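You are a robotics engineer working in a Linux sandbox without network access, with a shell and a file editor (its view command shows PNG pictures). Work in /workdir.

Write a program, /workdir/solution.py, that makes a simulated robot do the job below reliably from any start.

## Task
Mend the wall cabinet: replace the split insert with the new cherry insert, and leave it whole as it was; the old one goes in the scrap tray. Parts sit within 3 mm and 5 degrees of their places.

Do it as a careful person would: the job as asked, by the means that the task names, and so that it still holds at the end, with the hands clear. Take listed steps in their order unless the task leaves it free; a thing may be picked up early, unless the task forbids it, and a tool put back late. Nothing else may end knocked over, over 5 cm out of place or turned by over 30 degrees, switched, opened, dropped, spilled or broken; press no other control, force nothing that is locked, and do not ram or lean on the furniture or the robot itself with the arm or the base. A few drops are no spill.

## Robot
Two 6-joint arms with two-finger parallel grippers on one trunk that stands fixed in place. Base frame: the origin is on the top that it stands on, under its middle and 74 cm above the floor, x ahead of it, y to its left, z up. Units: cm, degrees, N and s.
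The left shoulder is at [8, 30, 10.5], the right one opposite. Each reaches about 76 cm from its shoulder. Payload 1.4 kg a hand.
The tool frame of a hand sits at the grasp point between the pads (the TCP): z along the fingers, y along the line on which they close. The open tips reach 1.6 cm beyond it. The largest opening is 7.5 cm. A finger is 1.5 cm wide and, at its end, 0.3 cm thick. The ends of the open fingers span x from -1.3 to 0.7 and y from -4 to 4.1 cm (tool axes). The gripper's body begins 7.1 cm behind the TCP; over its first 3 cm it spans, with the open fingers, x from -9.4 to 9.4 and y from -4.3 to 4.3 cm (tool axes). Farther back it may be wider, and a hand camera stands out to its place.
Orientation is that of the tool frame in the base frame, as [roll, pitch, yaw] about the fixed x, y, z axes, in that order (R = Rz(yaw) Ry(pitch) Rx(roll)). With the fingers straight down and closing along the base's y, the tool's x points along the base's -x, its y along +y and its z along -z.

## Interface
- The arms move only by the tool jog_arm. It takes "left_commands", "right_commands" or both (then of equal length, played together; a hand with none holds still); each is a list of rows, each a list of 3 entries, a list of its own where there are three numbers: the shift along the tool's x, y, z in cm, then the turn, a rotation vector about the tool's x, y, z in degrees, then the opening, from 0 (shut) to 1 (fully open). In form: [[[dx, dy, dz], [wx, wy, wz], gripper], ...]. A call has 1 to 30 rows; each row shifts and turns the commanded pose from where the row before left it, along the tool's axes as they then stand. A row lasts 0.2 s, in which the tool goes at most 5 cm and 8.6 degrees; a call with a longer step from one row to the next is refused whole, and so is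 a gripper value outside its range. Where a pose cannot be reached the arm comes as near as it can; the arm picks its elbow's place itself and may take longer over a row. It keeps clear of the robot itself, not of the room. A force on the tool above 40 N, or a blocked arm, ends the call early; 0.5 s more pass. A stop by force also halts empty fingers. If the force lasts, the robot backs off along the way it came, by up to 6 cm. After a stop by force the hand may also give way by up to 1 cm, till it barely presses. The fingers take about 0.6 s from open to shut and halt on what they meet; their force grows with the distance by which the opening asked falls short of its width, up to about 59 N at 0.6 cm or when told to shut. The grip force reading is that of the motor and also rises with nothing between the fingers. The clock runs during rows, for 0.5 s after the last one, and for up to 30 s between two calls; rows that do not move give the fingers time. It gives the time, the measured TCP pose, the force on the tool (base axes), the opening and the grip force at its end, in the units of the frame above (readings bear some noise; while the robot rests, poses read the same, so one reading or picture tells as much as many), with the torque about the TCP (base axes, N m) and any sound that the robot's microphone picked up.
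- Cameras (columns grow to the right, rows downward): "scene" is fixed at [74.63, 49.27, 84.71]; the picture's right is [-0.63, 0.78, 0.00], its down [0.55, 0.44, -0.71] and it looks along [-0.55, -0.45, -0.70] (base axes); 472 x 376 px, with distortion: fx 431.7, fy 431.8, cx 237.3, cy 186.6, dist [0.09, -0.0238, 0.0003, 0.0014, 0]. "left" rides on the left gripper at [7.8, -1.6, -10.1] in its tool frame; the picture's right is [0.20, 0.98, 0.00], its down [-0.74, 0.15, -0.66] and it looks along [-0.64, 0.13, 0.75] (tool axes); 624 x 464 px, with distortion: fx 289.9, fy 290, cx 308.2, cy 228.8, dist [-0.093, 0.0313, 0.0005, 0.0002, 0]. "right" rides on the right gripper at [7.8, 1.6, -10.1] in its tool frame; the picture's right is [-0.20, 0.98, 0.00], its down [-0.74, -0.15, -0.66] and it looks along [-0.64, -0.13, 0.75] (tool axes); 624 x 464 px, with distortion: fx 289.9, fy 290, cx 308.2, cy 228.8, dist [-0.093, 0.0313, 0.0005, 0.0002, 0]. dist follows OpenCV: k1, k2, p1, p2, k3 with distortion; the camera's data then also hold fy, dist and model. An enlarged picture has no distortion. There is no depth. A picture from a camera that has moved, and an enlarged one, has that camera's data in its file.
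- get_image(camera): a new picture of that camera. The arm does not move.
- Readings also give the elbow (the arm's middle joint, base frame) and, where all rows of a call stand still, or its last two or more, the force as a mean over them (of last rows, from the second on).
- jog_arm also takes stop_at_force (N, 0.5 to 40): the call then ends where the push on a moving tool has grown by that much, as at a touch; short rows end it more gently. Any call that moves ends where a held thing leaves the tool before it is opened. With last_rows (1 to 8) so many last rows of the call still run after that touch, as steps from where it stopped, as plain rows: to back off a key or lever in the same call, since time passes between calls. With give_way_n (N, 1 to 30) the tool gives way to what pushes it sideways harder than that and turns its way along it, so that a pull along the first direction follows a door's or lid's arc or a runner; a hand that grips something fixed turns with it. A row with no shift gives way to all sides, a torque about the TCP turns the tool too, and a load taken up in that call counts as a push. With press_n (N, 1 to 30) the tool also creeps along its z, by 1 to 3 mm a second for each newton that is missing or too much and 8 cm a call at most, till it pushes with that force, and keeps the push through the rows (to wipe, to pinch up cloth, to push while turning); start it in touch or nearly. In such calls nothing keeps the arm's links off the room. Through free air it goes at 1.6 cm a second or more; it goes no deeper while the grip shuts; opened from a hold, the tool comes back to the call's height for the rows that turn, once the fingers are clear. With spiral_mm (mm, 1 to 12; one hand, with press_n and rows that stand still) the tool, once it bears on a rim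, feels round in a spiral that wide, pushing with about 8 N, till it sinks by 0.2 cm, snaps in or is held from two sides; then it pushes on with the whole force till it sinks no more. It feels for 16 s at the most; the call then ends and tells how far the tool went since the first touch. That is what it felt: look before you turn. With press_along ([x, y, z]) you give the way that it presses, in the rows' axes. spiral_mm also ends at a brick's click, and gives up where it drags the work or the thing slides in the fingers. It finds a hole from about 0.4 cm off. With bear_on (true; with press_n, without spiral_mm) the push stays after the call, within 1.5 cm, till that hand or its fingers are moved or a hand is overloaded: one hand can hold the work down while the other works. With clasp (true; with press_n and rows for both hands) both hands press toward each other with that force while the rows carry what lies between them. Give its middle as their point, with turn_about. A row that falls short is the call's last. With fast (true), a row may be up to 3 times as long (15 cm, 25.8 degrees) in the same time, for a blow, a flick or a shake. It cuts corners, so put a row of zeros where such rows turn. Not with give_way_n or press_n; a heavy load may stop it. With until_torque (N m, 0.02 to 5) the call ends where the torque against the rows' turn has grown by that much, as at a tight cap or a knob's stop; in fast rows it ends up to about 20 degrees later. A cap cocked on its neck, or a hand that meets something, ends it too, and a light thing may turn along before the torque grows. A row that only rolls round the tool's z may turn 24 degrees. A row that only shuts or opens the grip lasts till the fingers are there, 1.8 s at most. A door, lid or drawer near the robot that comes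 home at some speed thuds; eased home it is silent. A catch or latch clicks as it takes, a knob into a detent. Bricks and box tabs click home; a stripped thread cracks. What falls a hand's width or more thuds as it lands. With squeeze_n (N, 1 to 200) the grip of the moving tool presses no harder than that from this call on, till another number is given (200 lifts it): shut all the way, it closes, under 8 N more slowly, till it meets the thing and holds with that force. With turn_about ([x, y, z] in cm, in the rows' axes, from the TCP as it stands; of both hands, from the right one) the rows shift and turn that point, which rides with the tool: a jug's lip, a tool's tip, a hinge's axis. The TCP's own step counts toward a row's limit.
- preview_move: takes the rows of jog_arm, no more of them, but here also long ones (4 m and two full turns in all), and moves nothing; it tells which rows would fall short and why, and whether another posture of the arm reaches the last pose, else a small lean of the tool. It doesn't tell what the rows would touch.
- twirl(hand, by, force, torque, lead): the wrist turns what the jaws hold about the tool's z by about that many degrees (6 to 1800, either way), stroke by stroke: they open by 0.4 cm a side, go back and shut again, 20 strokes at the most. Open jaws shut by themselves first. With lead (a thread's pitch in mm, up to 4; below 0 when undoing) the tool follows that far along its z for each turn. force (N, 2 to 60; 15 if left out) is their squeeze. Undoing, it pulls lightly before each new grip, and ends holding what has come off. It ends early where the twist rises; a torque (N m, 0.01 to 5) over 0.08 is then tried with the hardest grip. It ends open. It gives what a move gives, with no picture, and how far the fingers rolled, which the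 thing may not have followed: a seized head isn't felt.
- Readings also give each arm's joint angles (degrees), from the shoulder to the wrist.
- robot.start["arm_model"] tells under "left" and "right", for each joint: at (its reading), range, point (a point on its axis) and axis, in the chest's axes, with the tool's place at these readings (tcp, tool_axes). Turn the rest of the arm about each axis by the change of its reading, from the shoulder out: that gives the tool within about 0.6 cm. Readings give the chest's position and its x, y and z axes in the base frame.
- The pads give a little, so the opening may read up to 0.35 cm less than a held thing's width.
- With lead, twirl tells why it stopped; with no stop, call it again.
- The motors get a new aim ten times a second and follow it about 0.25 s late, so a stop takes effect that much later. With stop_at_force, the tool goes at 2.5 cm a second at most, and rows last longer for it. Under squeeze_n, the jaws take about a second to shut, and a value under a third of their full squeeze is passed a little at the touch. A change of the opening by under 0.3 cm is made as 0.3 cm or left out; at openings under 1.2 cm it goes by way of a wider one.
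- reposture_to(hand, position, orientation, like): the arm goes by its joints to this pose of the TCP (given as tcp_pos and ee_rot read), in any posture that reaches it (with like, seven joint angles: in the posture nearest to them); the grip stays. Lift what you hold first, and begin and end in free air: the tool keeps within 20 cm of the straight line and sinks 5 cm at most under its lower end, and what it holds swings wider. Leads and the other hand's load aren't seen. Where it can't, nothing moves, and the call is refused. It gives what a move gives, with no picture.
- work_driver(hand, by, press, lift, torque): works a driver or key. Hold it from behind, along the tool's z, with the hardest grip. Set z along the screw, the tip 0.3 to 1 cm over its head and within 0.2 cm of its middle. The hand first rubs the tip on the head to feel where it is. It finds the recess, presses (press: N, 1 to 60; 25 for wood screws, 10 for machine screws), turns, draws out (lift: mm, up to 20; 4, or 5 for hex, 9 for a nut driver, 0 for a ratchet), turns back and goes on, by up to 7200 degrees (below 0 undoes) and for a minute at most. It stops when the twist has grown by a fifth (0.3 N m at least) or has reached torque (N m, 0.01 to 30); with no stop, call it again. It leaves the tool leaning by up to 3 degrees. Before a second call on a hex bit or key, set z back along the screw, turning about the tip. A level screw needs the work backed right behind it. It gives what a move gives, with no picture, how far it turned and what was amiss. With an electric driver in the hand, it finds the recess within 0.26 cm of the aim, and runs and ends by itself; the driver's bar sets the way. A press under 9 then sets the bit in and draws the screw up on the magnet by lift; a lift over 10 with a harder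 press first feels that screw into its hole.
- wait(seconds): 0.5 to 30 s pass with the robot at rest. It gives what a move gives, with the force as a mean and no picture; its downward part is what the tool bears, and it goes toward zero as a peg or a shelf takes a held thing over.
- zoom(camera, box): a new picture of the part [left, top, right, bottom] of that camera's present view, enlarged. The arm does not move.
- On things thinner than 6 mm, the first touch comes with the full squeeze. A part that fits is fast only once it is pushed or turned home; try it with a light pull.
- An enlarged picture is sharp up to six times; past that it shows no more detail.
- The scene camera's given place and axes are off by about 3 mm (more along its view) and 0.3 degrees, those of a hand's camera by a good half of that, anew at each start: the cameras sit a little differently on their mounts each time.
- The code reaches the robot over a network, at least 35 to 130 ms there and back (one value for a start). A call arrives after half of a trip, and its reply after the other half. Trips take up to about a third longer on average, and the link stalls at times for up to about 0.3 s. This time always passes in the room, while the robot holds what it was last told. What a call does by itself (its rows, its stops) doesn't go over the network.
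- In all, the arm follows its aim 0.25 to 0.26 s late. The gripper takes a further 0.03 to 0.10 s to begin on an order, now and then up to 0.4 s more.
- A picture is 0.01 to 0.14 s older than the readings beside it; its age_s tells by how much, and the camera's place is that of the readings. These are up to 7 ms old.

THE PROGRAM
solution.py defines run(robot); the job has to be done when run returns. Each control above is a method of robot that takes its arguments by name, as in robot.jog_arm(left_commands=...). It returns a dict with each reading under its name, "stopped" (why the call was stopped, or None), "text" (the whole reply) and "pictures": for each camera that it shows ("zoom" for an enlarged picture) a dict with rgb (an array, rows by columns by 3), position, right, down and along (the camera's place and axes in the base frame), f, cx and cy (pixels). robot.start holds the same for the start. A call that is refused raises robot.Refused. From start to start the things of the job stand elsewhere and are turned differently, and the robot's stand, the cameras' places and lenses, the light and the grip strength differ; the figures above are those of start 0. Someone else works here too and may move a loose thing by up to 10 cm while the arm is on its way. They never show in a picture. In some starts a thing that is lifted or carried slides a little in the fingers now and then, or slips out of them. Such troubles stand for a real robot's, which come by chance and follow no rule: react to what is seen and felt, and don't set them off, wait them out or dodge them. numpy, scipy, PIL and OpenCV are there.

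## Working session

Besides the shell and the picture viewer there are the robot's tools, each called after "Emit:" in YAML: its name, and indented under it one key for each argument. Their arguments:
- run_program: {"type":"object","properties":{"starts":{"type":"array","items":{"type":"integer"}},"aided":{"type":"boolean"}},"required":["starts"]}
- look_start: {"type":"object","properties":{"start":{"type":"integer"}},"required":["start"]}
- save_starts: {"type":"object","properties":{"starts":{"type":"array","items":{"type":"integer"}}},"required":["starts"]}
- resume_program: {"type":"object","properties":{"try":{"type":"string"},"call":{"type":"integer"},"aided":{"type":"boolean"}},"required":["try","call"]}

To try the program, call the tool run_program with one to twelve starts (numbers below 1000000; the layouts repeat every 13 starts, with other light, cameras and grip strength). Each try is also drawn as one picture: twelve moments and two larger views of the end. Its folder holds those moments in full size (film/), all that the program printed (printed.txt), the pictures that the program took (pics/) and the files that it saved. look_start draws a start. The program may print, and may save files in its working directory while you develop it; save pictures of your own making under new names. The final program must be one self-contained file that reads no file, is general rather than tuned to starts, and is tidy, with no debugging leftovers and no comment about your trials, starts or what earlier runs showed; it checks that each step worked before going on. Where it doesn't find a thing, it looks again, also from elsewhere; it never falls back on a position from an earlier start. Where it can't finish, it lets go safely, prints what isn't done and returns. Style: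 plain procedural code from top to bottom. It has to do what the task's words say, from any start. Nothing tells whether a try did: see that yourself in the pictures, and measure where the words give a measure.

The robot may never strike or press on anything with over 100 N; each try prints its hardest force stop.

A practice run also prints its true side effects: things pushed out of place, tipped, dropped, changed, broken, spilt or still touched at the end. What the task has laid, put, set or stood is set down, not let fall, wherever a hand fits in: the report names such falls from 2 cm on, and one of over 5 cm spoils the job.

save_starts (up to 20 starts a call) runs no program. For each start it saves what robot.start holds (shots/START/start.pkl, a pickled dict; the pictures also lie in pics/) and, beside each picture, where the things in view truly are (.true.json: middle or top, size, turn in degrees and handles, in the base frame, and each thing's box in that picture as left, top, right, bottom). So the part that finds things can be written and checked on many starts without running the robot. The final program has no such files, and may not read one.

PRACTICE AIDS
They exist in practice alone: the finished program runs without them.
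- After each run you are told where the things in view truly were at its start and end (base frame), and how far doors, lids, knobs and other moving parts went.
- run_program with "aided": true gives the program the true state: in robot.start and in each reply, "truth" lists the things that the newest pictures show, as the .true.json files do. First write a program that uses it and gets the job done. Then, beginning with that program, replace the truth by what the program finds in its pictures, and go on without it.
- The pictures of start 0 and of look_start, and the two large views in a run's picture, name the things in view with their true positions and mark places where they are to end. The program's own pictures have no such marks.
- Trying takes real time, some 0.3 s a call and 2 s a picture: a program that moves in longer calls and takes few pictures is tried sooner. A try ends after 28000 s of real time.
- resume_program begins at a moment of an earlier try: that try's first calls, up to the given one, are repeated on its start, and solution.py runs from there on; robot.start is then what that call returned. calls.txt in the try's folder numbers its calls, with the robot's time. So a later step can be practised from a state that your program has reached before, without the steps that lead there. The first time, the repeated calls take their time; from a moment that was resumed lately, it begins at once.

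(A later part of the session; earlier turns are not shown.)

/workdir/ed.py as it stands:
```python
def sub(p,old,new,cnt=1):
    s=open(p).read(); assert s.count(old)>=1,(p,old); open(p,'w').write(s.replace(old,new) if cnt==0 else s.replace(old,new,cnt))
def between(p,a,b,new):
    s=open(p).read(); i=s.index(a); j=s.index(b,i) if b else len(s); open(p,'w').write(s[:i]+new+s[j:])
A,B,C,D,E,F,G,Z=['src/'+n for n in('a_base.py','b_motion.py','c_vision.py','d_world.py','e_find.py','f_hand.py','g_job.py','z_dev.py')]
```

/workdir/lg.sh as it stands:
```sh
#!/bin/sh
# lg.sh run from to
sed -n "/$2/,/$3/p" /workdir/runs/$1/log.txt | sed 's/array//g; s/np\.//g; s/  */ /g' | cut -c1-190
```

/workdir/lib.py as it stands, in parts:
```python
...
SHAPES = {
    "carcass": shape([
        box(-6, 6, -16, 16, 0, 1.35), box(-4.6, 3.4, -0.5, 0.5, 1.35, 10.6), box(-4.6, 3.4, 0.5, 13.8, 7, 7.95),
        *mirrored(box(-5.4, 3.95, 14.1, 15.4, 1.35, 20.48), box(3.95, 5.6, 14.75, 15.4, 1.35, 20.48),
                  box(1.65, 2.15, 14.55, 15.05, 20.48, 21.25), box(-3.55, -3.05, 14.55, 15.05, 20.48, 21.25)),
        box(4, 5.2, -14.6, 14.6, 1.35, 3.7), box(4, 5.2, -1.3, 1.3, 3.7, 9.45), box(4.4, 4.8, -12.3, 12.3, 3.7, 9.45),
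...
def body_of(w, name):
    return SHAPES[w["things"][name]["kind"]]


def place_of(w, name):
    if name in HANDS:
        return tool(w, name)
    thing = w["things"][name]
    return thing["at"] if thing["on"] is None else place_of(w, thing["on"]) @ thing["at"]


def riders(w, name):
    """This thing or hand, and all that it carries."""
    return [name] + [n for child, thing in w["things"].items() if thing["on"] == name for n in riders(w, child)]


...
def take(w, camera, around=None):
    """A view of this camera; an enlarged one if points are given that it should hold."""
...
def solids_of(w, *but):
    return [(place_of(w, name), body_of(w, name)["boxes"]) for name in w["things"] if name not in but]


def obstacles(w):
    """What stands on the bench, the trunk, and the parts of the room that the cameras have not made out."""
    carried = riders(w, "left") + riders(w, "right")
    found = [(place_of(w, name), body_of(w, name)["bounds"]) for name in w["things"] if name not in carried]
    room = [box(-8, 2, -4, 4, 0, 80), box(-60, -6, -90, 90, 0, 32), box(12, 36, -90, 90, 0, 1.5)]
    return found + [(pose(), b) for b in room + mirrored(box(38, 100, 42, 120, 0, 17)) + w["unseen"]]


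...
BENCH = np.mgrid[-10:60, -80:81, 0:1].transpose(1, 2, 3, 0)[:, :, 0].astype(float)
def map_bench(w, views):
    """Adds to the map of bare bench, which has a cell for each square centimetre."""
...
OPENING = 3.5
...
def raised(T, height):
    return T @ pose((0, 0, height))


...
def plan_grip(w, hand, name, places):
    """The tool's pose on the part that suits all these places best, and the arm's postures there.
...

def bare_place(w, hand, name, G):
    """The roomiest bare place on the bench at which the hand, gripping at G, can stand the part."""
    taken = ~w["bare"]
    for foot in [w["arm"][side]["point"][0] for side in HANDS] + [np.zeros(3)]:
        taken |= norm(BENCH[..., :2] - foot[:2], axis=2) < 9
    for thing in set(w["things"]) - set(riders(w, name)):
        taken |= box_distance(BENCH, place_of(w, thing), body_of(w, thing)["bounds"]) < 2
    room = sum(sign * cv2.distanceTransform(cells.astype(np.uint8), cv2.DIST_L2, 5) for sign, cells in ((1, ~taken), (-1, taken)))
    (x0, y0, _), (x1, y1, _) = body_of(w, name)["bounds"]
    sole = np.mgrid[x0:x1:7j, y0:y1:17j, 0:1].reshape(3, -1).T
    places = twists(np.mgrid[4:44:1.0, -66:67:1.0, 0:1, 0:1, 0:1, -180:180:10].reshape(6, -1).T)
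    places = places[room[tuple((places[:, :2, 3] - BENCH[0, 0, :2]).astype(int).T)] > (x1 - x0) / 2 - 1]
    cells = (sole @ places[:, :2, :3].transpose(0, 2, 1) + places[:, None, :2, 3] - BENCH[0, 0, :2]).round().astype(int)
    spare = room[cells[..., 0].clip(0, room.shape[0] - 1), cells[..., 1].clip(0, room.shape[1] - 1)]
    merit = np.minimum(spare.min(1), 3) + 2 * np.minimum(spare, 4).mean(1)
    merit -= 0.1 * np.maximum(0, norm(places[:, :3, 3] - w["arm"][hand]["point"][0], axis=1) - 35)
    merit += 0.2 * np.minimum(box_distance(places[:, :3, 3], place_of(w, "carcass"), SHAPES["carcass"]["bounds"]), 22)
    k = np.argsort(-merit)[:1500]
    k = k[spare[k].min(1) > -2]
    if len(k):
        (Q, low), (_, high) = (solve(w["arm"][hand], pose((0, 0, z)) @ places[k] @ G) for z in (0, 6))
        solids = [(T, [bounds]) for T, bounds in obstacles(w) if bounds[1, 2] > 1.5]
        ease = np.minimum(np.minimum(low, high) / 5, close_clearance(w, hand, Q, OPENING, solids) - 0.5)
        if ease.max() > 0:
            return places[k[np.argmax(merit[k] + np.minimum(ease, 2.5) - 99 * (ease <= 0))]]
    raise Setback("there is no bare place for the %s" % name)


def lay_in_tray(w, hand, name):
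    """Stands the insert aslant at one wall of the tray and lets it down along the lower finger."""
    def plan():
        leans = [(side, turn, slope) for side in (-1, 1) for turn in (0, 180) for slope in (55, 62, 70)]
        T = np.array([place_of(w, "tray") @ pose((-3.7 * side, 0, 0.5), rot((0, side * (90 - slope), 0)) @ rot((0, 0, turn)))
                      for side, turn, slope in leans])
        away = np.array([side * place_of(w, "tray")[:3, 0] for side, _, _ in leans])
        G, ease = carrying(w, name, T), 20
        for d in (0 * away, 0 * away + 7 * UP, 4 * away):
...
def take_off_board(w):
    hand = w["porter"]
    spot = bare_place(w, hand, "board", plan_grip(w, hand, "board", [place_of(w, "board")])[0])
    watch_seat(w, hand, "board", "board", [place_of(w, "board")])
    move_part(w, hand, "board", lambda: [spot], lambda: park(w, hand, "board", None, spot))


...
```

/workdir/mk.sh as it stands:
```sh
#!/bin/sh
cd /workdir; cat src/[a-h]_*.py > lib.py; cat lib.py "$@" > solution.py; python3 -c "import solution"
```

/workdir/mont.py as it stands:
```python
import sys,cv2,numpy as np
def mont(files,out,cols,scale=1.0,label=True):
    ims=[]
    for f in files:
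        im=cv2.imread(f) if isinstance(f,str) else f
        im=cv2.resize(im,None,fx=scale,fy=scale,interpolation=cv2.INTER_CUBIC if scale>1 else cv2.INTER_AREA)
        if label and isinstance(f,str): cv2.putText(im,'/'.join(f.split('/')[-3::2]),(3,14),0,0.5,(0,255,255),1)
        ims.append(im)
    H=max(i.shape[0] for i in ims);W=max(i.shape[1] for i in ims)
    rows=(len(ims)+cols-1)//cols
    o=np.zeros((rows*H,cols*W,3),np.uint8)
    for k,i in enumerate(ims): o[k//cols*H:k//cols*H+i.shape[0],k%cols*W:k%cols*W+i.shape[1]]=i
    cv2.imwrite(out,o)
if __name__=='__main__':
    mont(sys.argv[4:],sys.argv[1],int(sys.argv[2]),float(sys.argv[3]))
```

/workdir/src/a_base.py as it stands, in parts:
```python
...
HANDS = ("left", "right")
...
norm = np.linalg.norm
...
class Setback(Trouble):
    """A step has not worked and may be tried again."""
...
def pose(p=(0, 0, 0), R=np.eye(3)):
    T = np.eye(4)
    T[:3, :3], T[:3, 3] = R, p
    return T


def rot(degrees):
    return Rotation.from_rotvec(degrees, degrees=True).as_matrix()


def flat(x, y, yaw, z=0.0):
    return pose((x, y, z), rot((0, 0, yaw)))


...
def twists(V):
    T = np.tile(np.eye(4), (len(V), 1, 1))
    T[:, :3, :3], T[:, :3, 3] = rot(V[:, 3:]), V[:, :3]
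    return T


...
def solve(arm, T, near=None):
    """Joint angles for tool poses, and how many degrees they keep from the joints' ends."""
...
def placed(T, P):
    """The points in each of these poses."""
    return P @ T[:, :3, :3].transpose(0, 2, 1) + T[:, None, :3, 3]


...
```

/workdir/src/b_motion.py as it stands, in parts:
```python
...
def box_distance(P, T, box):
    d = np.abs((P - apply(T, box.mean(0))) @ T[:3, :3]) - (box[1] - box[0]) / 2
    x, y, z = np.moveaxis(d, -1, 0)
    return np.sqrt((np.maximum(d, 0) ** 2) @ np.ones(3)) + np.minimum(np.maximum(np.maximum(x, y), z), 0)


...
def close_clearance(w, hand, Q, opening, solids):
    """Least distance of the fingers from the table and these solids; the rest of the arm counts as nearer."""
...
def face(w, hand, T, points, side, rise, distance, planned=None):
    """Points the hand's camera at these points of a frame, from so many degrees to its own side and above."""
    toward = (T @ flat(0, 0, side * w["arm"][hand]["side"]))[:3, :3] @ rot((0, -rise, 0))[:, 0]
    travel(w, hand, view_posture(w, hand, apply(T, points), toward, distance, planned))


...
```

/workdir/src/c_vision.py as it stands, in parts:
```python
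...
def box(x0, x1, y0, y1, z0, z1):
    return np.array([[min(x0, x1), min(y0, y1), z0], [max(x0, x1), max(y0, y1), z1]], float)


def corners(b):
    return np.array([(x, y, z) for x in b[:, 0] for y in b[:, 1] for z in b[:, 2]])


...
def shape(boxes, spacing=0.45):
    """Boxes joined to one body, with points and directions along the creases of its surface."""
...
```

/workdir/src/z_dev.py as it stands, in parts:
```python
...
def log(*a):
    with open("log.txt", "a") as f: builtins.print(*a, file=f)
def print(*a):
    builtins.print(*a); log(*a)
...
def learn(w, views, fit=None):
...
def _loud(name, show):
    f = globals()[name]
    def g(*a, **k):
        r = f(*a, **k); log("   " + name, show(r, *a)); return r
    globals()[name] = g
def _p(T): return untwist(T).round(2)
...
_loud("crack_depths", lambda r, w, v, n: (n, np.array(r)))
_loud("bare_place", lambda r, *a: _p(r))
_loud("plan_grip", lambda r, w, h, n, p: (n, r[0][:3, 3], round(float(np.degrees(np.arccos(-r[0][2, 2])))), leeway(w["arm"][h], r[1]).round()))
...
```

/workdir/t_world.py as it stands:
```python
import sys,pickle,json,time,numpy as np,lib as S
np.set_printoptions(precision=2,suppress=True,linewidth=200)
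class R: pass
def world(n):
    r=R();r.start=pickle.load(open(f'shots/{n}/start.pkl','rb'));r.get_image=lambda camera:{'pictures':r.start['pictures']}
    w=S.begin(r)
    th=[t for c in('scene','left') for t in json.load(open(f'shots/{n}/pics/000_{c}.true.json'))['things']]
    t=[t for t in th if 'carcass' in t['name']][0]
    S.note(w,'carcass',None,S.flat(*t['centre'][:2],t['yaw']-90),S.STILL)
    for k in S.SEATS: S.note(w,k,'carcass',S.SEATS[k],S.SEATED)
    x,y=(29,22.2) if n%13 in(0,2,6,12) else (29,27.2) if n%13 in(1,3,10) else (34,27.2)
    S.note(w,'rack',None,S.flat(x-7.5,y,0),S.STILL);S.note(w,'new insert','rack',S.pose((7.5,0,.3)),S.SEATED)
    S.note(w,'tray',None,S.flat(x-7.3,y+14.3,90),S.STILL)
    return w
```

View /workdir/v/m.png

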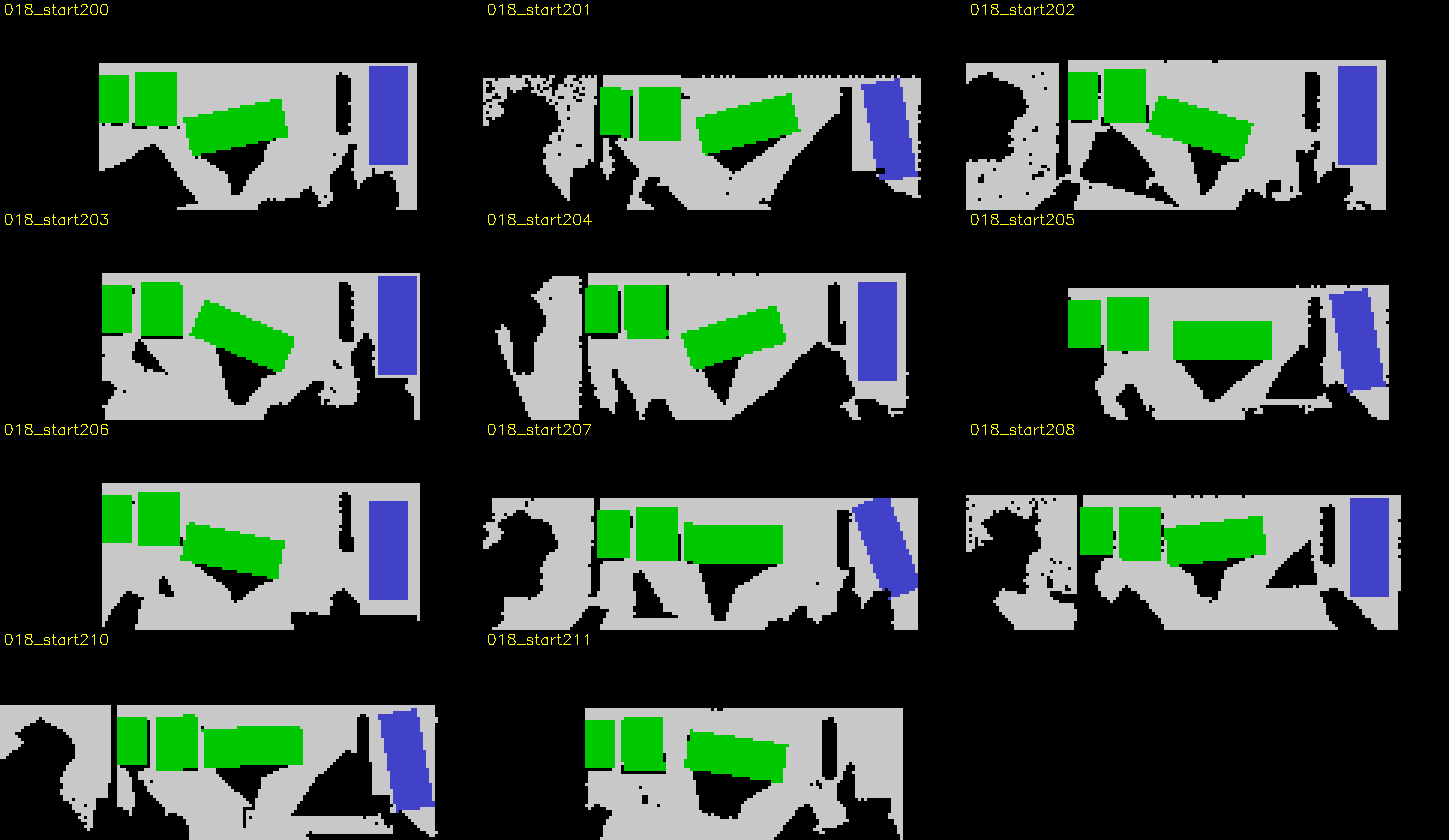

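```bash
cd /workdir && python3 - <<'E'
from ed import *
between(F,'def bare_place(','def lay_in_tray(','''def bare_place(w, hand, name, G, least):
    """The roomiest bare place, with at least that much to spare, at which the hand gripping at G can stand the part."""
    taken = ~w["bare"]
    for foot in [w["arm"][side]["point"][0] for side in HANDS] + [np.zeros(3)]:
        taken |= norm(BENCH[..., :2] - foot[:2], axis=2) < 9
    for thing in set(w["things"]) - set(riders(w, name)):
        taken |= box_distance(BENCH, place_of(w, thing), body_of(w, thing)["bounds"]) < 2
    room = np.subtract(*(cv2.distanceTransform(cells.astype(np.uint8), cv2.DIST_L2, 5) for cells in (~taken, taken)))

    def room_at(P):
        return room[tuple((P[..., k] - BENCH[0, 0, k]).round().astype(int).clip(0, room.shape[k] - 1) for k in (0, 1))]

    (x0, y0, _), (x1, y1, _) = body_of(w, name)["bounds"]
    spots = BENCH[(room > x1 + least - 1) & (BENCH[..., 0] > 3) & (BENCH[..., 0] < 44)]
    if not len(spots):
        return None
    places = twists(np.array([(*spot, 0, 0, turn) for spot in spots for turn in range(-180, 180, 10)]))
    places = places[room_at(placed(places, np.array([(0, y0 + x1, 0), (0, y1 - x1, 0)]))).min(1) > x1 + least - 1]
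    spare = room_at(placed(places, np.mgrid[x0:x1:5j, y0:y1:13j, 0:1].reshape(3, -1).T))
    merit = np.minimum(spare.min(1), 3) + 2 * np.minimum(spare, 4).mean(1)
    merit -= 0.1 * np.maximum(0, norm(places[:, :3, 3] - w["arm"][hand]["point"][0], axis=1) - 35)
    merit += 0.2 * np.minimum(box_distance(places[:, :3, 3], place_of(w, "carcass"), SHAPES["carcass"]["bounds"]), 22)
    k = np.argsort(-merit)[:1500]
    k = k[spare[k].min(1) >= least]
    if not len(k):
        return None
    (Q, low), (_, high) = (solve(w["arm"][hand], pose((0, 0, z)) @ places[k] @ G) for z in (0, 6))
    solids = [(T, [bounds]) for T, bounds in obstacles(w) if bounds[1, 2] > 1.5]
    ease = np.minimum(np.minimum(low, high) / 5, close_clearance(w, hand, Q, OPENING, solids) - 0.5)
    return places[k[np.argmax(merit[k] + np.minimum(ease, 2.5) - 99 * (ease <= 0))]] if ease.max() > 0 else None


def find_parking(w, hand, name, G):
    """Looks over the bench on this hand's side till it shows a bare place for the part."""
    for x, y, side, rise, least in ((18, 50, 0, 75, 2), (8, 50, 45, 65, 2), (26, 48, 0, 50, 1), (15, 40, 90, 60, -2)):
        spot = bare_place(w, hand, name, G, 2)
        if spot is None:
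            face(w, hand, flat(x, y * w["arm"][hand]["side"], 0), corners(box(-15, 15, -10, 10, 0, 0)), side, rise, 38)
            views = [take(w, hand), take(w, "scene")]
            learn(w, views)
            map_bench(w, views)
            spot = bare_place(w, hand, name, G, least)
        if spot is not None:
            return spot
    raise Setback("there is no bare place for the %s" % name)


''')
sub(G,'spot = bare_place(w, hand, "board", plan_grip(','spot = find_parking(w, hand, "board", plan_grip(')
sub(Z,'_loud("bare_place", lambda r, *a: _p(r))','_loud("bare_place", lambda r, *a: r is not None and _p(r))')
E
./mk.sh src/z_dev.py; cat > t_tray.py <<'E'
from t_world import *
for n in (0,1,4,7,8):
    w=world(n);hand='left';name='left insert'
    for k in('board','rail'): del w['things'][k]
    T0=S.place_of(w,name)
    print('layout',n,'chosen tilt',round(np.degrees(np.arccos(-S.plan_grip(w,hand,name,[T0])[0][2,2]))))
    for tilt in (15,24,30,36,42,48):
        G=S.pose((0,0,5),S.rot((0,0,90))@S.rot((0,180-tilt,0)));G0=S.plan_grip(w,hand,name,[T0])[0]
        if G[:3,1]@G0[:3,1]<0: G=S.pose((0,0,5),S.rot((0,0,-90))@S.rot((0,180-tilt,0)))
        m0=[S.solve(w['arm'][hand],S.raised(T0,h)@G)[1][0] for h in (0,9.6)]
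        leans=[(side,turn,slope) for side in(-1,1) for turn in(0,180) for slope in(55,62,70)]
        T=np.array([S.place_of(w,'tray')@S.pose((-3.7*side,0,.5),S.rot((0,side*(90-slope),0))@S.rot((0,0,turn))) for side,turn,slope in leans])
        away=np.array([side*S.place_of(w,'tray')[:3,0] for side,_,_ in leans]);ease=20
        for d in(0*away,0*away+7*S.UP,4*away):
            Q,m=S.solve(w['arm'][hand],S.twists(np.c_[d,0*d])@T@G)
            ease=np.min([ease+0*m,m,15*S.close_clearance(w,hand,Q,4,S.solids_of(w,name,'tray'))],axis=0)
        print('  ',tilt,np.round(m0),ease.round().astype(int))
E
python3 t_tray.py
```

```text
layout 0 chosen tilt 36
   15 [ 16. -10.] [-17 -17 -16 -99 -99 -99   4   0  -5 -12 -15 -24]
   24 [25.  1.] [-19 -22 -22 -99 -99 -99  -2  -7 -11 -16 -18 -27]
   30 [31.  8.] [-18 -21 -22 -99 -99 -99  -6 -10 -15 -19 -20 -29]
   36 [37. 15.] [-14 -16 -18 -99 -99 -99  -8 -12 -17 -21 -22 -99]
   42 [40. 22.] [-12 -14 -15 -99 -99 -99  -9 -13 -16 -24 -23 -99]
   48 [34. 30.] [-14 -14 -13 -99 -99 -99 -13 -14 -15 -27 -26 -99]
layout 1 chosen tilt 42
   15 [ 14. -11.] [-15 -12  -7 -99 -99 -99   2   6  10 -14 -11 -14]
   24 [21. -2.] [-13 -11  -8 -99 -99 -99   5   9   6 -18 -16 -18]
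   30 [26.  3.] [ -9  -9  -7 -99 -99 -99   7   9   4 -21 -19 -21]
   36 [31.  9.] [-10  -6  -4 -99 -99 -99   9   6   1 -23 -22 -23]
   42 [36. 14.] [-13  -9  -6 -99 -99 -99   8   4   0 -26 -25 -26]
   48 [35. 20.] [-16 -13  -9 -99 -99 -99   4   2   0 -29 -28 -28]
layout 4 chosen tilt 42
   15 [ 14. -12.] [ -2   5   8 -99 -99 -99   6  10  15 -14 -14 -21]
   24 [22. -2.] [  1   2   4 -99 -99 -99  12  16  16 -20 -17 -24]
   30 [27.  4.] [  0   2   4 -99 -99 -99  16  17  13 -23 -21 -26]
   36 [33. 10.] [ -5  -1   2 -99 -99 -99  18  14  10 -27 -25 -27]
   42 [38. 16.] [-10  -6  -3 -99 -99 -99  15  12   9 -99 -29 -29]
   48 [37. 23.] [-14 -11  -7 -99 -99 -99  12  10   8 -99 -99 -99]
layout 7 chosen tilt 48
   15 [ 11. -14.] [ -2   5   8 -99 -99 -99   6  10  15 -14 -14 -21]
   24 [16. -8.] [  1   2   4 -99 -99 -99  12  16  16 -20 -17 -24]
   30 [19. -4.] [  0   2   4 -99 -99 -99  16  17  13 -23 -21 -26]
   36 [22. -1.] [ -5  -1   2 -99 -99 -99  18  14  10 -27 -25 -27]
   42 [24.  2.] [-10  -6  -3 -99 -99 -99  15  12   9 -99 -29 -29]
   48 [27.  5.] [-14 -11  -7 -99 -99 -99  12  10   8 -99 -99 -99]
layout 8 chosen tilt 48
   15 [  9. -18.] [ -2   5   8 -99 -99 -99   6  10  15 -14 -14 -21]
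   24 [ 14. -12.] [  1   2   4 -99 -99 -99  12  16  16 -20 -17 -24]
   30 [17. -8.] [  0   2   4 -99 -99 -99  16  17  13 -23 -21 -26]
   36 [20. -4.] [ -5  -1   2 -99 -99 -99  18  14  10 -27 -25 -27]
   42 [23. -1.] [-10  -6  -3 -99 -99 -99  16  12   9 -99 -29 -29]
   48 [25.  3.] [-14 -11  -7 -99 -99 -99  12  10   8 -99 -99 -99]
```

```bash
cd /workdir && cat > t_tray.py <<'E'
from t_world import *
import itertools
for n in (0,2,6,12,1):
    w=world(n);hand='left';name='left insert'
    for k in('board','rail'): del w['things'][k]
    T0=S.place_of(w,name);G0=S.plan_grip(w,hand,name,[T0])[0]
    print('layout',n,'chosen tilt',round(np.degrees(np.arccos(-G0[2,2]))))
    for tilt,y in itertools.product((27,33,39),(-1.5,0,1.5)):
        G=S.pose((0,y,5),S.rot((0,0,90))@S.rot((0,180-tilt,0)))
        if G[:3,1]@G0[:3,1]<0: G=S.pose((0,y,5),S.rot((0,0,-90))@S.rot((0,180-tilt,0)))
        Q,m0=S.solve(w['arm'][hand],np.array([S.raised(T0,h)@G for h in (0,9.6)]))
        room=S.close_clearance(w,hand,Q[:1],3.5,S.solids_of(w))
        L=np.array(list(itertools.product((-1,1),(0,180),(55,62,70),(-1.1,0,1.1),(-8,0,8),(-8,0,8))))
        T=np.array([S.place_of(w,'tray')@S.flat((-3.7+.1*abs(yaw))*side,s,yaw,.5+.1*abs(roll))@S.pose(R=S.rot((0,side*(90-slope),0))@S.rot((roll,0,0))@S.rot((0,0,turn))) for side,turn,slope,s,yaw,roll in L])
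        away=L[:,:1]*S.place_of(w,'tray')[:3,0];ease=20
        for d in(0*away,0*away+6*S.UP,4*away):
            Q,m=S.solve(w['arm'][hand],S.twists(np.c_[d,0*d])@T@G)
            ease=np.min([ease+0*m,m,15*S.close_clearance(w,hand,Q,4,S.solids_of(w,name,'tray'))],axis=0)
        def best(k): i=np.flatnonzero(k)[ease[k].argmax()];return '%d %s'%(ease[i],L[i])
        print('  ',tilt,y,np.round(m0),room.round(1),'|',best((L[:,4]==0)&(L[:,5]==0)),'|',best(L[:,5]==0),'|',best(L[:,0]<9))
    if n==0: continue
    if n==2: break
E
python3 t_tray.py | sed 's/  */ /g'
```

```text
layout 0 chosen tilt 36
 27 -1.5 [28. 5.] [0.5] | 0 [ 1. 0. 55. -1.1 0. 0. ] | 10 [ 1. 0. 55. -1.1 -8. 0. ] | 11 [ 1. 0. 62. -1.1 -8. 8. ]
 27 0 [28. 5.] [1.5] | -2 [ 1. 0. 55. -1.1 0. 0. ] | 8 [ 1. 0. 55. -1.1 -8. 0. ] | 9 [ 1. 0. 62. -1.1 -8. 8. ]
 27 1.5 [27. 5.] [1.5] | -4 [ 1. 0. 55. -1.1 0. 0. ] | 6 [ 1. 0. 55. -1.1 -8. 0. ] | 8 [ 1. 0. 62. -1.1 -8. 8. ]
 33 -1.5 [35. 13.] [0.3] | -2 [ 1. 0. 55. -1.1 0. 0. ] | 6 [ 1. 0. 55. -1.1 -8. 0. ] | 12 [ 1. 0. 55. -1.1 -8. 8. ]
 33 0 [34. 12.] [1.1] | -5 [ 1. 0. 55. -1.1 0. 0. ] | 4 [ 1. 0. 55. -1.1 -8. 0. ] | 9 [ 1. 0. 55. -1.1 -8. 8. ]
 33 1.5 [33. 11.] [1.5] | -7 [ 1. 0. 55. -1.1 0. 0. ] | 3 [ 1. 0. 55. -1.1 -8. 0. ] | 6 [ 1. 0. 55. -1.1 -8. 8. ]
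 39 -1.5 [42. 20.] [-0.2] | -4 [ 1. 0. 55. -1.1 0. 0. ] | 4 [ 1. 0. 55. -1.1 -8. 0. ] | 8 [ 1. 0. 55. -1.1 -8. 8. ]
 39 0 [40. 19.] [0.9] | -7 [ 1. 0. 55. -1.1 0. 0. ] | 2 [ 1. 0. 55. -1.1 -8. 0. ] | 6 [ 1. 0. 55. -1.1 -8. 8. ]
 39 1.5 [39. 18.] [0.7] | -9 [ 1. 0. 55. -1.1 0. 0. ] | 1 [ 1. 0. 55. -1.1 -8. 0. ] | 5 [ 1. 0. 55. -1.1 -8. 8. ]
layout 2 chosen tilt 39
 27 -1.5 [27. 2.] [0.5] | 0 [ 1. 0. 55. -1.1 0. 0. ] | 10 [ 1. 0. 55. -1.1 -8. 0. ] | 12 [ 1. 0. 62. -1.1 -8. 8. ]
 27 0 [26. 2.] [1.5] | -2 [ 1. 0. 55. -1.1 0. 0. ] | 8 [ 1. 0. 55. -1.1 -8. 0. ] | 9 [ 1. 0. 62. -1.1 -8. 8. ]
 27 1.5 [26. 2.] [1.5] | -4 [ 1. 0. 55. -1.1 0. 0. ] | 6 [ 1. 0. 55. -1.1 -8. 0. ] | 8 [ 1. 0. 62. -1.1 -8. 8. ]
 33 -1.5 [33. 10.] [0.3] | -2 [ 1. 0. 55. -1.1 0. 0. ] | 6 [ 1. 0. 55. -1.1 -8. 0. ] | 12 [ 1. 0. 55. -1.1 -8. 8. ]
 33 0 [32. 9.] [1.1] | -5 [ 1. 0. 55. -1.1 0. 0. ] | 4 [ 1. 0. 55. -1.1 -8. 0. ] | 9 [ 1. 0. 55. -1.1 -8. 8. ]
 33 1.5 [31. 9.] [1.5] | -7 [ 1. 0. 55. -1.1 0. 0. ] | 3 [ 1. 0. 55. -1.1 -8. 0. ] | 6 [ 1. 0. 55. -1.1 -8. 8. ]
 39 -1.5 [40. 17.] [-0.2] | -4 [ 1. 0. 55. -1.1 0. 0. ] | 4 [ 1. 0. 55. -1.1 -8. 0. ] | 8 [ 1. 0. 55. -1.1 -8. 8. ]
 39 0 [39. 16.] [0.9] | -7 [ 1. 0. 55. -1.1 0. 0. ] | 2 [ 1. 0. 55. -1.1 -8. 0. ] | 6 [ 1. 0. 55. -1.1 -8. 8. ]
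 39 1.5 [37. 15.] [0.7] | -9 [ 1. 0. 55. -1.1 0. 0. ] | 1 [ 1. 0. 55. -1.1 -8. 0. ] | 5 [ 1. 0. 55. -1.1 -8. 8. ]
```

```bash
cd /workdir && for s in 202 203 205; do echo "--- $s"; sed -n '/== step 4/,/== step 7/p' runs/018_start$s/log.txt | grep -E "peer|hold|Trying|step|plan_grip" | sed 's/array//g; s/np\.//g; s/  */ /g' | cut -c1-100; done
```

```text
--- 202
== step 4 call 123 t 353.1
 plan_grip ('new insert', ([0., 0., 5.]), 45, ([13., 10., 23., 1.]))
 hold new insert [-0.08 0.04 0.05 0.17 0.26 0.02] gap 0.34
 hold new insert [-0.08 0.1 0.14 0.09 0.51 0.16] gap 0.34
 peer [ 0.09 -0.43 7.89 -0.34 0.37 0.1 ]
 peer [-0.1 -0.24 7.88 -0.28 -0. -0.47]
 peer [-0.12 0.04 7.88 -0.18 0.24 -0.08]
 peer [ 0.17 0.08 6.92 0.04 -0.14 -0.05]
 peer [ 0.05 0.22 6.62 -0.09 -0.24 0.05]
 peer [-0.05 -0.06 6.61 0.1 -0.08 -0.12]
 peer [-0. -0.13 5.33 0.28 0.1 -0.17]
 peer [ 0.03 -0.13 0.04 0.3 0.15 -0.22]
 peer [ 0.02 -0.05 -0.04 -0.09 0.04 -0.24]
== step 5 call 208 t 489.4
 plan_grip ('rail', ([0. , 2.5 , 1.85]), 36, ([32., 19.]))
 plan_grip ('rail', ([0. , 2.5 , 1.85]), 36, ([35., 43., 32., 19.]))
 hold rail [-0.05 0.12 -0.04 0.12 0.05 0.27] gap 1.17
 hold rail [-0.03 -0.09 -0.06 -0.19 0.98 -0.07] gap 1.17
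 peer [ 0. 0.21 2.87 0.16 0.51 -0.45]
 peer [-0. 0.13 2.88 0.02 0.19 -0.12]
 peer [-0.02 0.05 2.89 0.02 0.22 0.02]
 peer [-0.07 -0.1 1.77 -0.96 -0.52 -0.6 ]
 peer [-0.16 -0.03 1.51 -1.24 -0.53 -0.93]
 peer [-0.19 -0. 1.48 -1.11 0.69 -0.97]
 peer [-0.01 0.02 1.42 -0.8 -0.01 -0.33]
 peer [ 0.1 0.29 0.68 -0.26 -0.61 -0.43]
Trying again: the rail did not go in.
 hold rail [ 0.25 -0.3 0.36 -2.91 0.49 2.45] gap 1.17
 peer [0.24 0.12 2.55 1.89 0.43 0.51]
 peer [-0.08 -0.01 2.83 0.91 -0.3 0.14]
 peer [-0.1 -0. 2.78 0.04 -0.1 -0.02]
 peer [-0.11 -0.04 2.79 -0.04 -0.05 -0.04]
 peer [-0.01 -0.02 2.97 -0.21 0.15 -0.08]
 peer [ 0.07 0.07 1.3 -0.81 0.14 -0.2 ]
 peer [ 0.06 -0.01 1.33 0.18 -0.08 -0.23]
 peer [ 0. -0.01 1.27 0.26 0.01 0.08]
 peer [-0.01 -0.04 0.15 0.34 -0.07 0.11]
 peer [-0.01 -0.03 0.01 -0.05 0.55 -0.04]
== step 6 call 348 t 784.4
 plan_grip ('board', ([4.6, 0. , 2.8]), 48, ([27., 27., 41., 30.]))
 hold board [-0.07 0.02 0.04 0.03 0.06 0.35] gap 1.17
 hold board [ 0.23 -0.29 -0.06 0.21 -0.24 -0.33] gap 1.17
 peer [ 0.04 0.19 1.77 0.12 -0.23 0.01]
 peer [-0.04 -0.05 0.88 0.07 -0.17 0.07]
 peer [-0.05 0.06 0.18 0.28 -0.03 0.06]
 peer [-0.01 -0.03 0.02 -0.12 0.25 0.03]
== step 7 call 397 t 878.9
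--- 203
== step 4 call 122 t 369.1
 plan_grip ('new insert', ([0., 0., 5.]), 45, ([13., 12., 25., 1.]))
 hold new insert [ 0.08 0.3 -0.36 0.22 -0.96 0.06] gap 0.33
 hold new insert [ 0.02 -0.4 0.47 0.09 0.94 -0.03] gap 0.33
 peer [ 0. -0.32 7.86 0.23 0.96 -0.31]
 peer [-0.07 -0.04 7.92 -0.45 -0.32 -0.22]
 peer [ 0. -0.05 6.74 -0.58 -0.17 -0.26]
 peer [ 0.01 -0.02 5.4 -0.49 0.01 -0.3 ]
 peer [ 0.04 -0.18 0.47 -0.47 -0.62 -0.17]
Trying again: the new insert did not go in.
 hold new insert [ 0.01 0.11 0. -0.08 -0.11 -0.13] gap 0.33
 peer [0.21 0.11 8. 0.2 0.19 0.34]
 peer [-0.01 0.05 7.94 0.21 0.13 0.18]
 peer [-0.13 0.03 6.59 0. -0.07 -0.24]
 peer [-0.18 -0.06 6.62 -0.3 0.04 -0.3 ]
 peer [ 0.04 -0.15 6.64 -0.33 0.1 -0.03]
 peer [ 0.16 -0.08 6.75 -0.09 -0.08 0.01]
 peer [ 0.1 -0.05 6.64 0.02 0.11 -0.03]
 peer [-0.05 0. 5.34 0.25 0.42 -0.17]
 peer [-0.02 -0.06 0.07 0.35 0.28 -0.21]
 peer [ 0.02 -0.06 -0.07 0.03 0.03 -0.06]
== step 5 call 252 t 615.3
 plan_grip ('rail', ([0. , 2.5 , 1.85]), 36, ([33., 20.]))
 plan_grip ('rail', ([0. , 2.5 , 1.85]), 36, ([39., 43., 33., 20.]))
 hold rail [ 0.15 0. -0.08 0.12 0.24 -0.02] gap 1.16
 hold rail [ 0.01 0.12 -0.48 3.99 -0.05 0.06] gap 1.16
 peer [-0.03 0.09 2.85 0.86 0.76 -0.3 ]
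 peer [ 0.11 -0.13 2.72 -0.12 0.75 -0.1 ]
 peer [ 0.11 -0.01 2.78 -0.26 -0.01 -0.13]
 peer [ 0.02 0.03 2.83 -0.17 0.04 -0.07]
 peer [ 0.06 0.48 1.99 1.67 -0.07 0.07]
 peer [ 0.04 0.5 1.87 2.18 -0.25 0.02]
Trying again: the rail has caught on the way in.
 hold rail [ 0.01 -0.01 -0.06 0.1 -0.2 0.03] gap 1.16
 peer [-0.12 0.02 2.8 -0.7 0.03 0.19]
 peer [-0.09 0.03 2.89 0.24 0.03 0.26]
 peer [-0.03 -0.01 2.88 0.19 0.01 0.03]
 peer [-0.02 -0.04 1.29 -0.08 -0.06 0.02]
 peer [-0. 0.05 0.01 -0.05 -0.19 -0.03]
 peer [ 0.01 0.01 -0.01 -0.02 0.22 -0.09]
== step 6 call 357 t 832.6
 plan_grip ('board', ([4.6, 0. , 2.8]), 48, ([29., 29., 38., 29.]))
 hold board [ 0.11 -0.07 0.04 0.03 0.18 0.02] gap 1.19
 hold board [ 0.16 -0.12 -0.09 -0.29 0.07 -0.08] gap 1.19
 peer [ 0.21 0.11 1.65 0.05 -0.18 -0.01]
 peer [-0.01 0.02 1.65 0.08 -0.2 0.23]
 peer [-0.03 0.02 1.07 0.07 -0.15 0.25]
 peer [-0.07 0.05 0.95 0.01 0.17 -0.23]
 peer [-0.09 -0.03 0.89 -0.04 -0. 0.03]
 peer [-0.09 -0.05 1.17 0.13 -0.15 0.22]
 peer [-0.01 -0.02 1.18 0.16 -0.04 0.07]
 peer [ 0.01 -0.01 0.04 0.06 0.07 0.03]
 peer [-0.02 0.02 -0.03 -0.07 0.36 -0.03]
== step 7 call 437 t 959.4
--- 205
== step 4 call 127 t 357.6
 plan_grip ('new insert', ([0., 0., 5.]), 36, ([19., 13., 36., 14.]))
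 hold new insert [-0.03 -0.02 -0.08 -0.25 -0.31 -0.4 ] gap 0.32
 hold new insert [-0.08 0.07 0.22 0.54 0.46 0.24] gap 0.32
 peer [ 0.1 -0.06 7.92 -0.01 0.26 -0.27]
 peer [ 0.1 -0.01 7.9 -0.05 0.19 -0.17]
 peer [ 0.14 0.09 6.72 0.29 -0.31 0.04]
 peer [ 0.1 -0.02 6.59 0.02 -0.34 0.02]
 peer [-0.04 -0.02 6.58 0.11 -0.08 -0.19]
 peer [-0.06 -0.05 5.54 0.21 0.25 -0.14]
 peer [0.04 0.06 0.22 0.13 0.27 0.08]
 peer [ 0. -0.07 -0.03 0.11 -0. -0.32]
== step 5 call 207 t 515.6
 plan_grip ('rail', ([0. , 2.5 , 1.85]), 36, ([29., 16.]))
 plan_grip ('rail', ([0. , 2.5 , 1.85]), 36, ([35., 28., 29., 16.]))
 hold rail [ 0.06 0.07 -0.04 0.1 -0.12 0.08] gap 1.15
 hold rail [-0.01 -0.28 0.05 0.02 0.25 -0.14] gap 1.15
 peer [ 0.1 -0.12 2.93 -0.42 0.39 -0.21]
 peer [-0.05 -0.02 2.82 0.17 0.39 -0.15]
 peer [-0.11 -0.03 2.83 0.08 0.17 0.01]
 peer [-0.12 -0.03 2.83 0.06 0.28 0.01]
 peer [-0.03 -0.1 2.83 -0.18 0.19 -0.18]
 peer [ 0.09 0.07 2.1 1.04 -0.35 0.09]
 peer [ 0.1 0.07 1.84 1.88 -0.6 0.23]
Trying again: the rail has caught on the way in.
 hold rail [ 0.01 0.11 -0.07 0.45 -0.46 -0.09] gap 1.15
 peer [-0.04 0.02 2.97 -0.74 0.45 0.17]
 peer [-0.1 -0.06 2.88 -0.21 0.36 0.18]
 peer [ 0.11 0. 2.75 0.08 -0.09 -0.46]
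 peer [ 0.01 0.02 2.75 0.19 0.18 -0.25]
 peer [-0.07 0.03 1.51 -0.1 -0.07 0.03]
 peer [-0.01 0.08 1.42 -0.14 -0.52 0.04]
 peer [ 0.04 0.06 0.09 -0.2 -0.82 0.01]
 peer [ 0.04 0.06 0.02 0.01 0.31 -0.01]
== step 6 call 327 t 771.3
 plan_grip ('board', ([4.6, 0. , 2.8]), 48, ([15., 15., 32., 21.]))
 hold board [0.07 0.04 0.03 0.04 0.07 0.17] gap 1.15
 hold board [ 0.02 -0.28 -0.04 -0.08 0.34 -0.22] gap 1.15
 peer [ 0.04 -0.03 1.55 0.2 0.34 0.14]
 peer [-0.01 0.1 0.91 0.05 0.09 -0.28]
 peer [-0.08 0.01 1.05 -0.02 -0.39 0.13]
 peer [-0.11 -0.01 1.06 -0.24 -0.24 0.17]
 peer [-0.03 0. 1.15 0.12 -0.21 0.03]
 peer [ 0. 0.02 0.05 -0.15 0.11 0.02]
 peer [ 0.04 0. 0.02 -0.08 0.19 -0.07]
== step 7 call 395 t 892.0
```

```bash
cd /workdir && for s in 207 210; do echo "--- $s"; sed -n '/== step 4/,/== step 7/p' runs/018_start$s/log.txt | grep -E "peer|hold|Trying|step|plan_grip" | sed 's/array//g; s/np\.//g; s/  */ /g' | cut -c1-70 | head -24; done; grep -h inspect runs/018*/log.txt
```

```text
--- 207
== step 4 call 132 t 421.4
 plan_grip ('new insert', ([0., 0., 5.]), 42, ([27., 20., 39., 16.]))
 hold new insert [ 0.12 -0.13 0.06 -0.62 0.56 0.05] gap 0.34
Trying again: the left arm was stopped: stopped in row 9 (left hand): 
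 hold new insert [ 0. 0. 0. -0. -0. 0.] gap 0.34
 peer [ 0.04 -0.35 8.19 -1.21 -0.05 -0.73]
 peer [ 0.03 0.08 7.94 -0.11 -0.26 -0.24]
 peer [-0.05 -0.02 6.7 1.12 0.19 0.21]
 peer [-0.24 -0.08 6.58 0.25 -0.15 -0.25]
 peer [-0. 0.07 6.52 -0.32 -0.15 -0.26]
 peer [-0.01 0.19 4.8 6.63 0.05 0.68]
 peer [ 1.43 -1.35 2.89 0.76 -4.37 0.07]
Trying again: the new insert did not go in.
 hold new insert [ 0. -0. 0. -0. -0. -0.] gap 0.34
 peer [ 0.13 -0.06 7.97 -0.04 0.08 0.35]
 peer [-0.06 -0.07 8.23 -0.29 0.23 0.15]
 peer [-0.08 -0.1 6.5 -0.91 0.11 -0.13]
 peer [-0.04 0.3 6.71 0.58 -0.27 0.27]
 peer [-0.04 0.02 6.59 -0.1 0.4 -0.12]
 peer [-0.1 1.21 5.9 9.11 0.24 -0.08]
Trying again: the new insert did not go in.
 hold new insert [ 0. -0. 0. -0. -0. -0.] gap 0.34
 peer [-0.1 -0.13 8.17 -0.88 0.15 -0.49]
 peer [-0.06 0.18 8.16 -1.24 -0.03 0.17]
--- 210
== step 4 call 126 t 348.8
 plan_grip ('new insert', ([0., 0., 5.]), 42, ([24., 19., 39., 16.]))
 hold new insert [-0.08 0.08 0.03 0.21 -0.2 -0.26] gap 0.32
Trying again: the left arm was stopped: stopped in row 11 (left hand):
 hold new insert [ 0.02 1.69 0.82 21.6 0.06 0.24] gap 0.32
 peer [-0.2 -0.27 7.77 0.57 0.21 -0.06]
 peer [ 0.02 -0.04 7.96 0.07 0.19 0.2 ]
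 peer [-0.14 -0.06 6.68 -0.17 0.27 -0.26]
 peer [-0.05 0.01 6.68 -0.21 0.03 -0.13]
 peer [-0.01 0.04 5.42 -0.16 0.13 -0.17]
 peer [ 0.24 -0.32 0.51 -0.97 -0.32 -0.13]
Trying again: the new insert did not go in.
 hold new insert [-0.18 0.04 0.26 -0.48 -0.09 -0.02] gap 0.32
 peer [ 0.1 0.05 8.13 0.26 -0.05 0.33]
 peer [ 0.01 -0.05 7.9 0.08 0.12 -0.05]
 peer [-0.01 -0.08 6.53 0.2 0.18 -0.14]
 peer [-0.07 0. 6.71 0.07 -0.21 -0.21]
 peer [-0.04 0.04 6.65 -0.3 -0.17 -0.11]
 peer [-0.02 0.02 5.41 -0.42 -0.12 -0.06]
 peer [ 0.21 -0.15 0.48 -0.92 -0.35 0.22]
Trying again: the new insert did not go in.
 hold new insert [-0.17 -0.03 0.29 -0.19 -0.12 -0.28] gap 0.32
 peer [ 0.09 0.11 8.26 0.26 0.16 -0.13]
 peer [ 0.12 -0.01 7.65 0.41 0.21 -0.13]
   inspect {'boa': 0.11, 'rai': 0.07, 'mun': 0.03, 'lst': 0.14, 'rst': 0.07, 'rin': 0.05, 'nin': 0.04}
   inspect {'boa': 0.11, 'rai': 0.08, 'mun': 0.09, 'lst': 0.08, 'rst': 0.04, 'rin': 0.05, 'nin': 0.11}
   inspect {'boa': 0.05, 'rai': 0.05, 'mun': 0.04, 'lst': 0.09, 'rst': 0.12, 'rin': 0.05, 'nin': 0.09}
   inspect {'boa': 0.09, 'rai': 0.07, 'mun': 0.07, 'lst': 0.2, 'rst': 0.06, 'rin': 0.08, 'nin': 0.06}
   inspect {'boa': 0.11, 'rai': 0.14, 'mun': 0.08, 'lst': 0.13, 'rst': 0.03, 'rin': 0.05, 'nin': 0.04}
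```

```bash
cd /workdir && python3 - <<'E'
import re,glob,numpy as np
for step,key in((1,'boa'),(2,'rai'),(3,'lin'),(4,'nin'),(5,'rai'),(6,'boa')):
    v=[]
    for r in ['018_start20%d'%k for k in(0,2,3,4,5)]+['017_start%d'%k for k in(1,5,7)]:
        t=open(f'runs/{r}/log.txt').read();t=t[t.index('== step %d'%step):t.index('== step %d'%(step+1))]
        v+=[(float(s),int(c),r[9:],l) for l,c,s in re.findall(r' L(\d+) .* %s(\d+)/([\d.]+)'%key,t)]
    v.sort();print(step,key,len(v),v[:5],v[len(v)//2][0])
E
```

```text
1 boa 32 [(0.61, 826, '202', '009'), (0.65, 469, '5', '010'), (0.66, 307, '1', '010'), (0.69, 338, '7', '010'), (0.7, 287, '203', '012')] 0.8
2 rai 40 [(0.67, 121, '7', '014'), (0.67, 123, '7', '013'), (0.67, 168, '202', '016'), (0.67, 177, '202', '015'), (0.68, 125, '203', '016')] 0.78
3 lin 40 [(0.64, 210, '202', '019'), (0.65, 132, '205', '021'), (0.65, 229, '203', '020'), (0.66, 144, '202', '018'), (0.66, 210, '202', '021')] 0.81
4 nin 91 [(0.61, 197, '202', '025'), (0.63, 105, '205', '023'), (0.68, 147, '204', '023'), (0.69, 149, '202', '023'), (0.71, 141, '203', '024')] 0.87
5 rai 117 [(0.26, 693, '202', '047'), (0.42, 671, '202', '044'), (0.48, 681, '202', '043'), (0.48, 689, '202', '042'), (0.48, 707, '202', '041')] 0.81
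6 boa 72 [(0.63, 1197, '205', '057'), (0.65, 1409, '202', '064'), (0.66, 1251, '202', '063'), (0.68, 1290, '202', '062'), (0.7, 797, '203', '060')] 0.8
```

```bash
cd /workdir && ./lg.sh 018_start202 "== step 5" "Trying" | cut -c1-150; python3 lk.py -o 018_start202 41
```

```text
== step 5 call 208 t 489.4
 plan_grip ('rail', ([0. , 2.5 , 1.85]), 36, ([32., 19.]))
 plan_grip ('rail', ([0. , 2.5 , 1.85]), 36, ([35., 43., 32., 19.]))
 L035 t527 c217 0.0s R260/0.78(0.1,0.2) S464/0.82 | car57/0.83 boa504/0.82 rai162/0.75
 L036 t540 c227 0.0s R220/0.75(0.0,0.1) S482/0.85 | boa523/0.86 rai175/0.69
 hold rail [-0.05 0.12 -0.04 0.12 0.05 0.27] gap 1.17
 L037 t563 c234 0.1s L1158/0.63(0.1,0.2) R588/0.64(0.1,0.7) S1363/0.84 | car1448/0.69 boa51/0.68 rai491/0.73 rin108/0.72 rac242/0.86 nin157/0.76
 hold rail [-0.03 -0.09 -0.06 -0.19 0.98 -0.07] gap 1.17
 L038 t579 c240 0.1s L2031/0.69(0.0,0.2) R600/0.67(0.0,0.4) S1384/0.83 | car1752/0.70 boa111/0.78 rai729/0.75 rin188/0.70 rac214/0.88 nin194/0.77
 peer [ 0. 0.21 2.87 0.16 0.51 -0.45]
 L039 t588 c246 0.1s L2073/0.69(0.0,0.1) R594/0.67(0.0,0.3) S1379/0.83 | car1749/0.69 boa113/0.78 rai732/0.76 rin186/0.72 rac214/0.85 nin194/0.81
 peer [-0. 0.13 2.88 0.02 0.19 -0.12]
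 L040 t595 c252 0.1s L2066/0.69(0.0,0.1) R575/0.64(0.0,0.2) S1377/0.84 | car1746/0.69 boa114/0.77 rai726/0.76 rin186/0.72 rac214/0.86 nin175/0.79
 peer [-0.02 0.05 2.89 0.02 0.22 0.02]
 L041 t609 c258 0.1s L2011/0.63(0.0,0.1) R561/0.57(0.0,0.3) S1356/0.82 | car1717/0.70 boa115/0.77 rai707/0.48 rin174/0.72 rac215/0.86 nin173/0.81
 peer [-0.07 -0.1 1.77 -0.96 -0.52 -0.6 ]
 L042 t615 c264 0.1s L1966/0.63(0.0,0.1) R547/0.61(0.1,0.2) S1330/0.83 | car1716/0.71 boa115/0.77 rai689/0.48 rin174/0.72 rac215/0.86 nin160/0.83
 peer [-0.16 -0.03 1.51 -1.24 -0.53 -0.93]
 L043 t627 c270 0.1s L1932/0.63(0.0,0.1) R541/0.58(0.1,0.2) S1325/0.83 | car1726/0.69 boa115/0.77 rai681/0.48 rin174/0.72 rac215/0.87 nin157/0.85
 peer [-0.19 -0. 1.48 -1.11 0.69 -0.97]
 L044 t634 c276 0.1s L1911/0.61(0.0,0.1) R515/0.52(0.0,0.2) S1286/0.83 | car1704/0.68 boa115/0.78 rai671/0.42 rin174/0.72 rac215/0.86 nin142/0.82
 peer [-0.01 0.02 1.42 -0.8 -0.01 -0.33]
 L045 t644 c282 0.1s L1625/0.63(0.0,0.2) R537/0.58(0.1,0.2) S1194/0.83 | car1706/0.69 boa115/0.77 rai632/0.50 rin32/0.86 rac215/0.87
 peer [ 0.1 0.29 0.68 -0.26 -0.61 -0.43]
Trying again: the rail did not go in.
```

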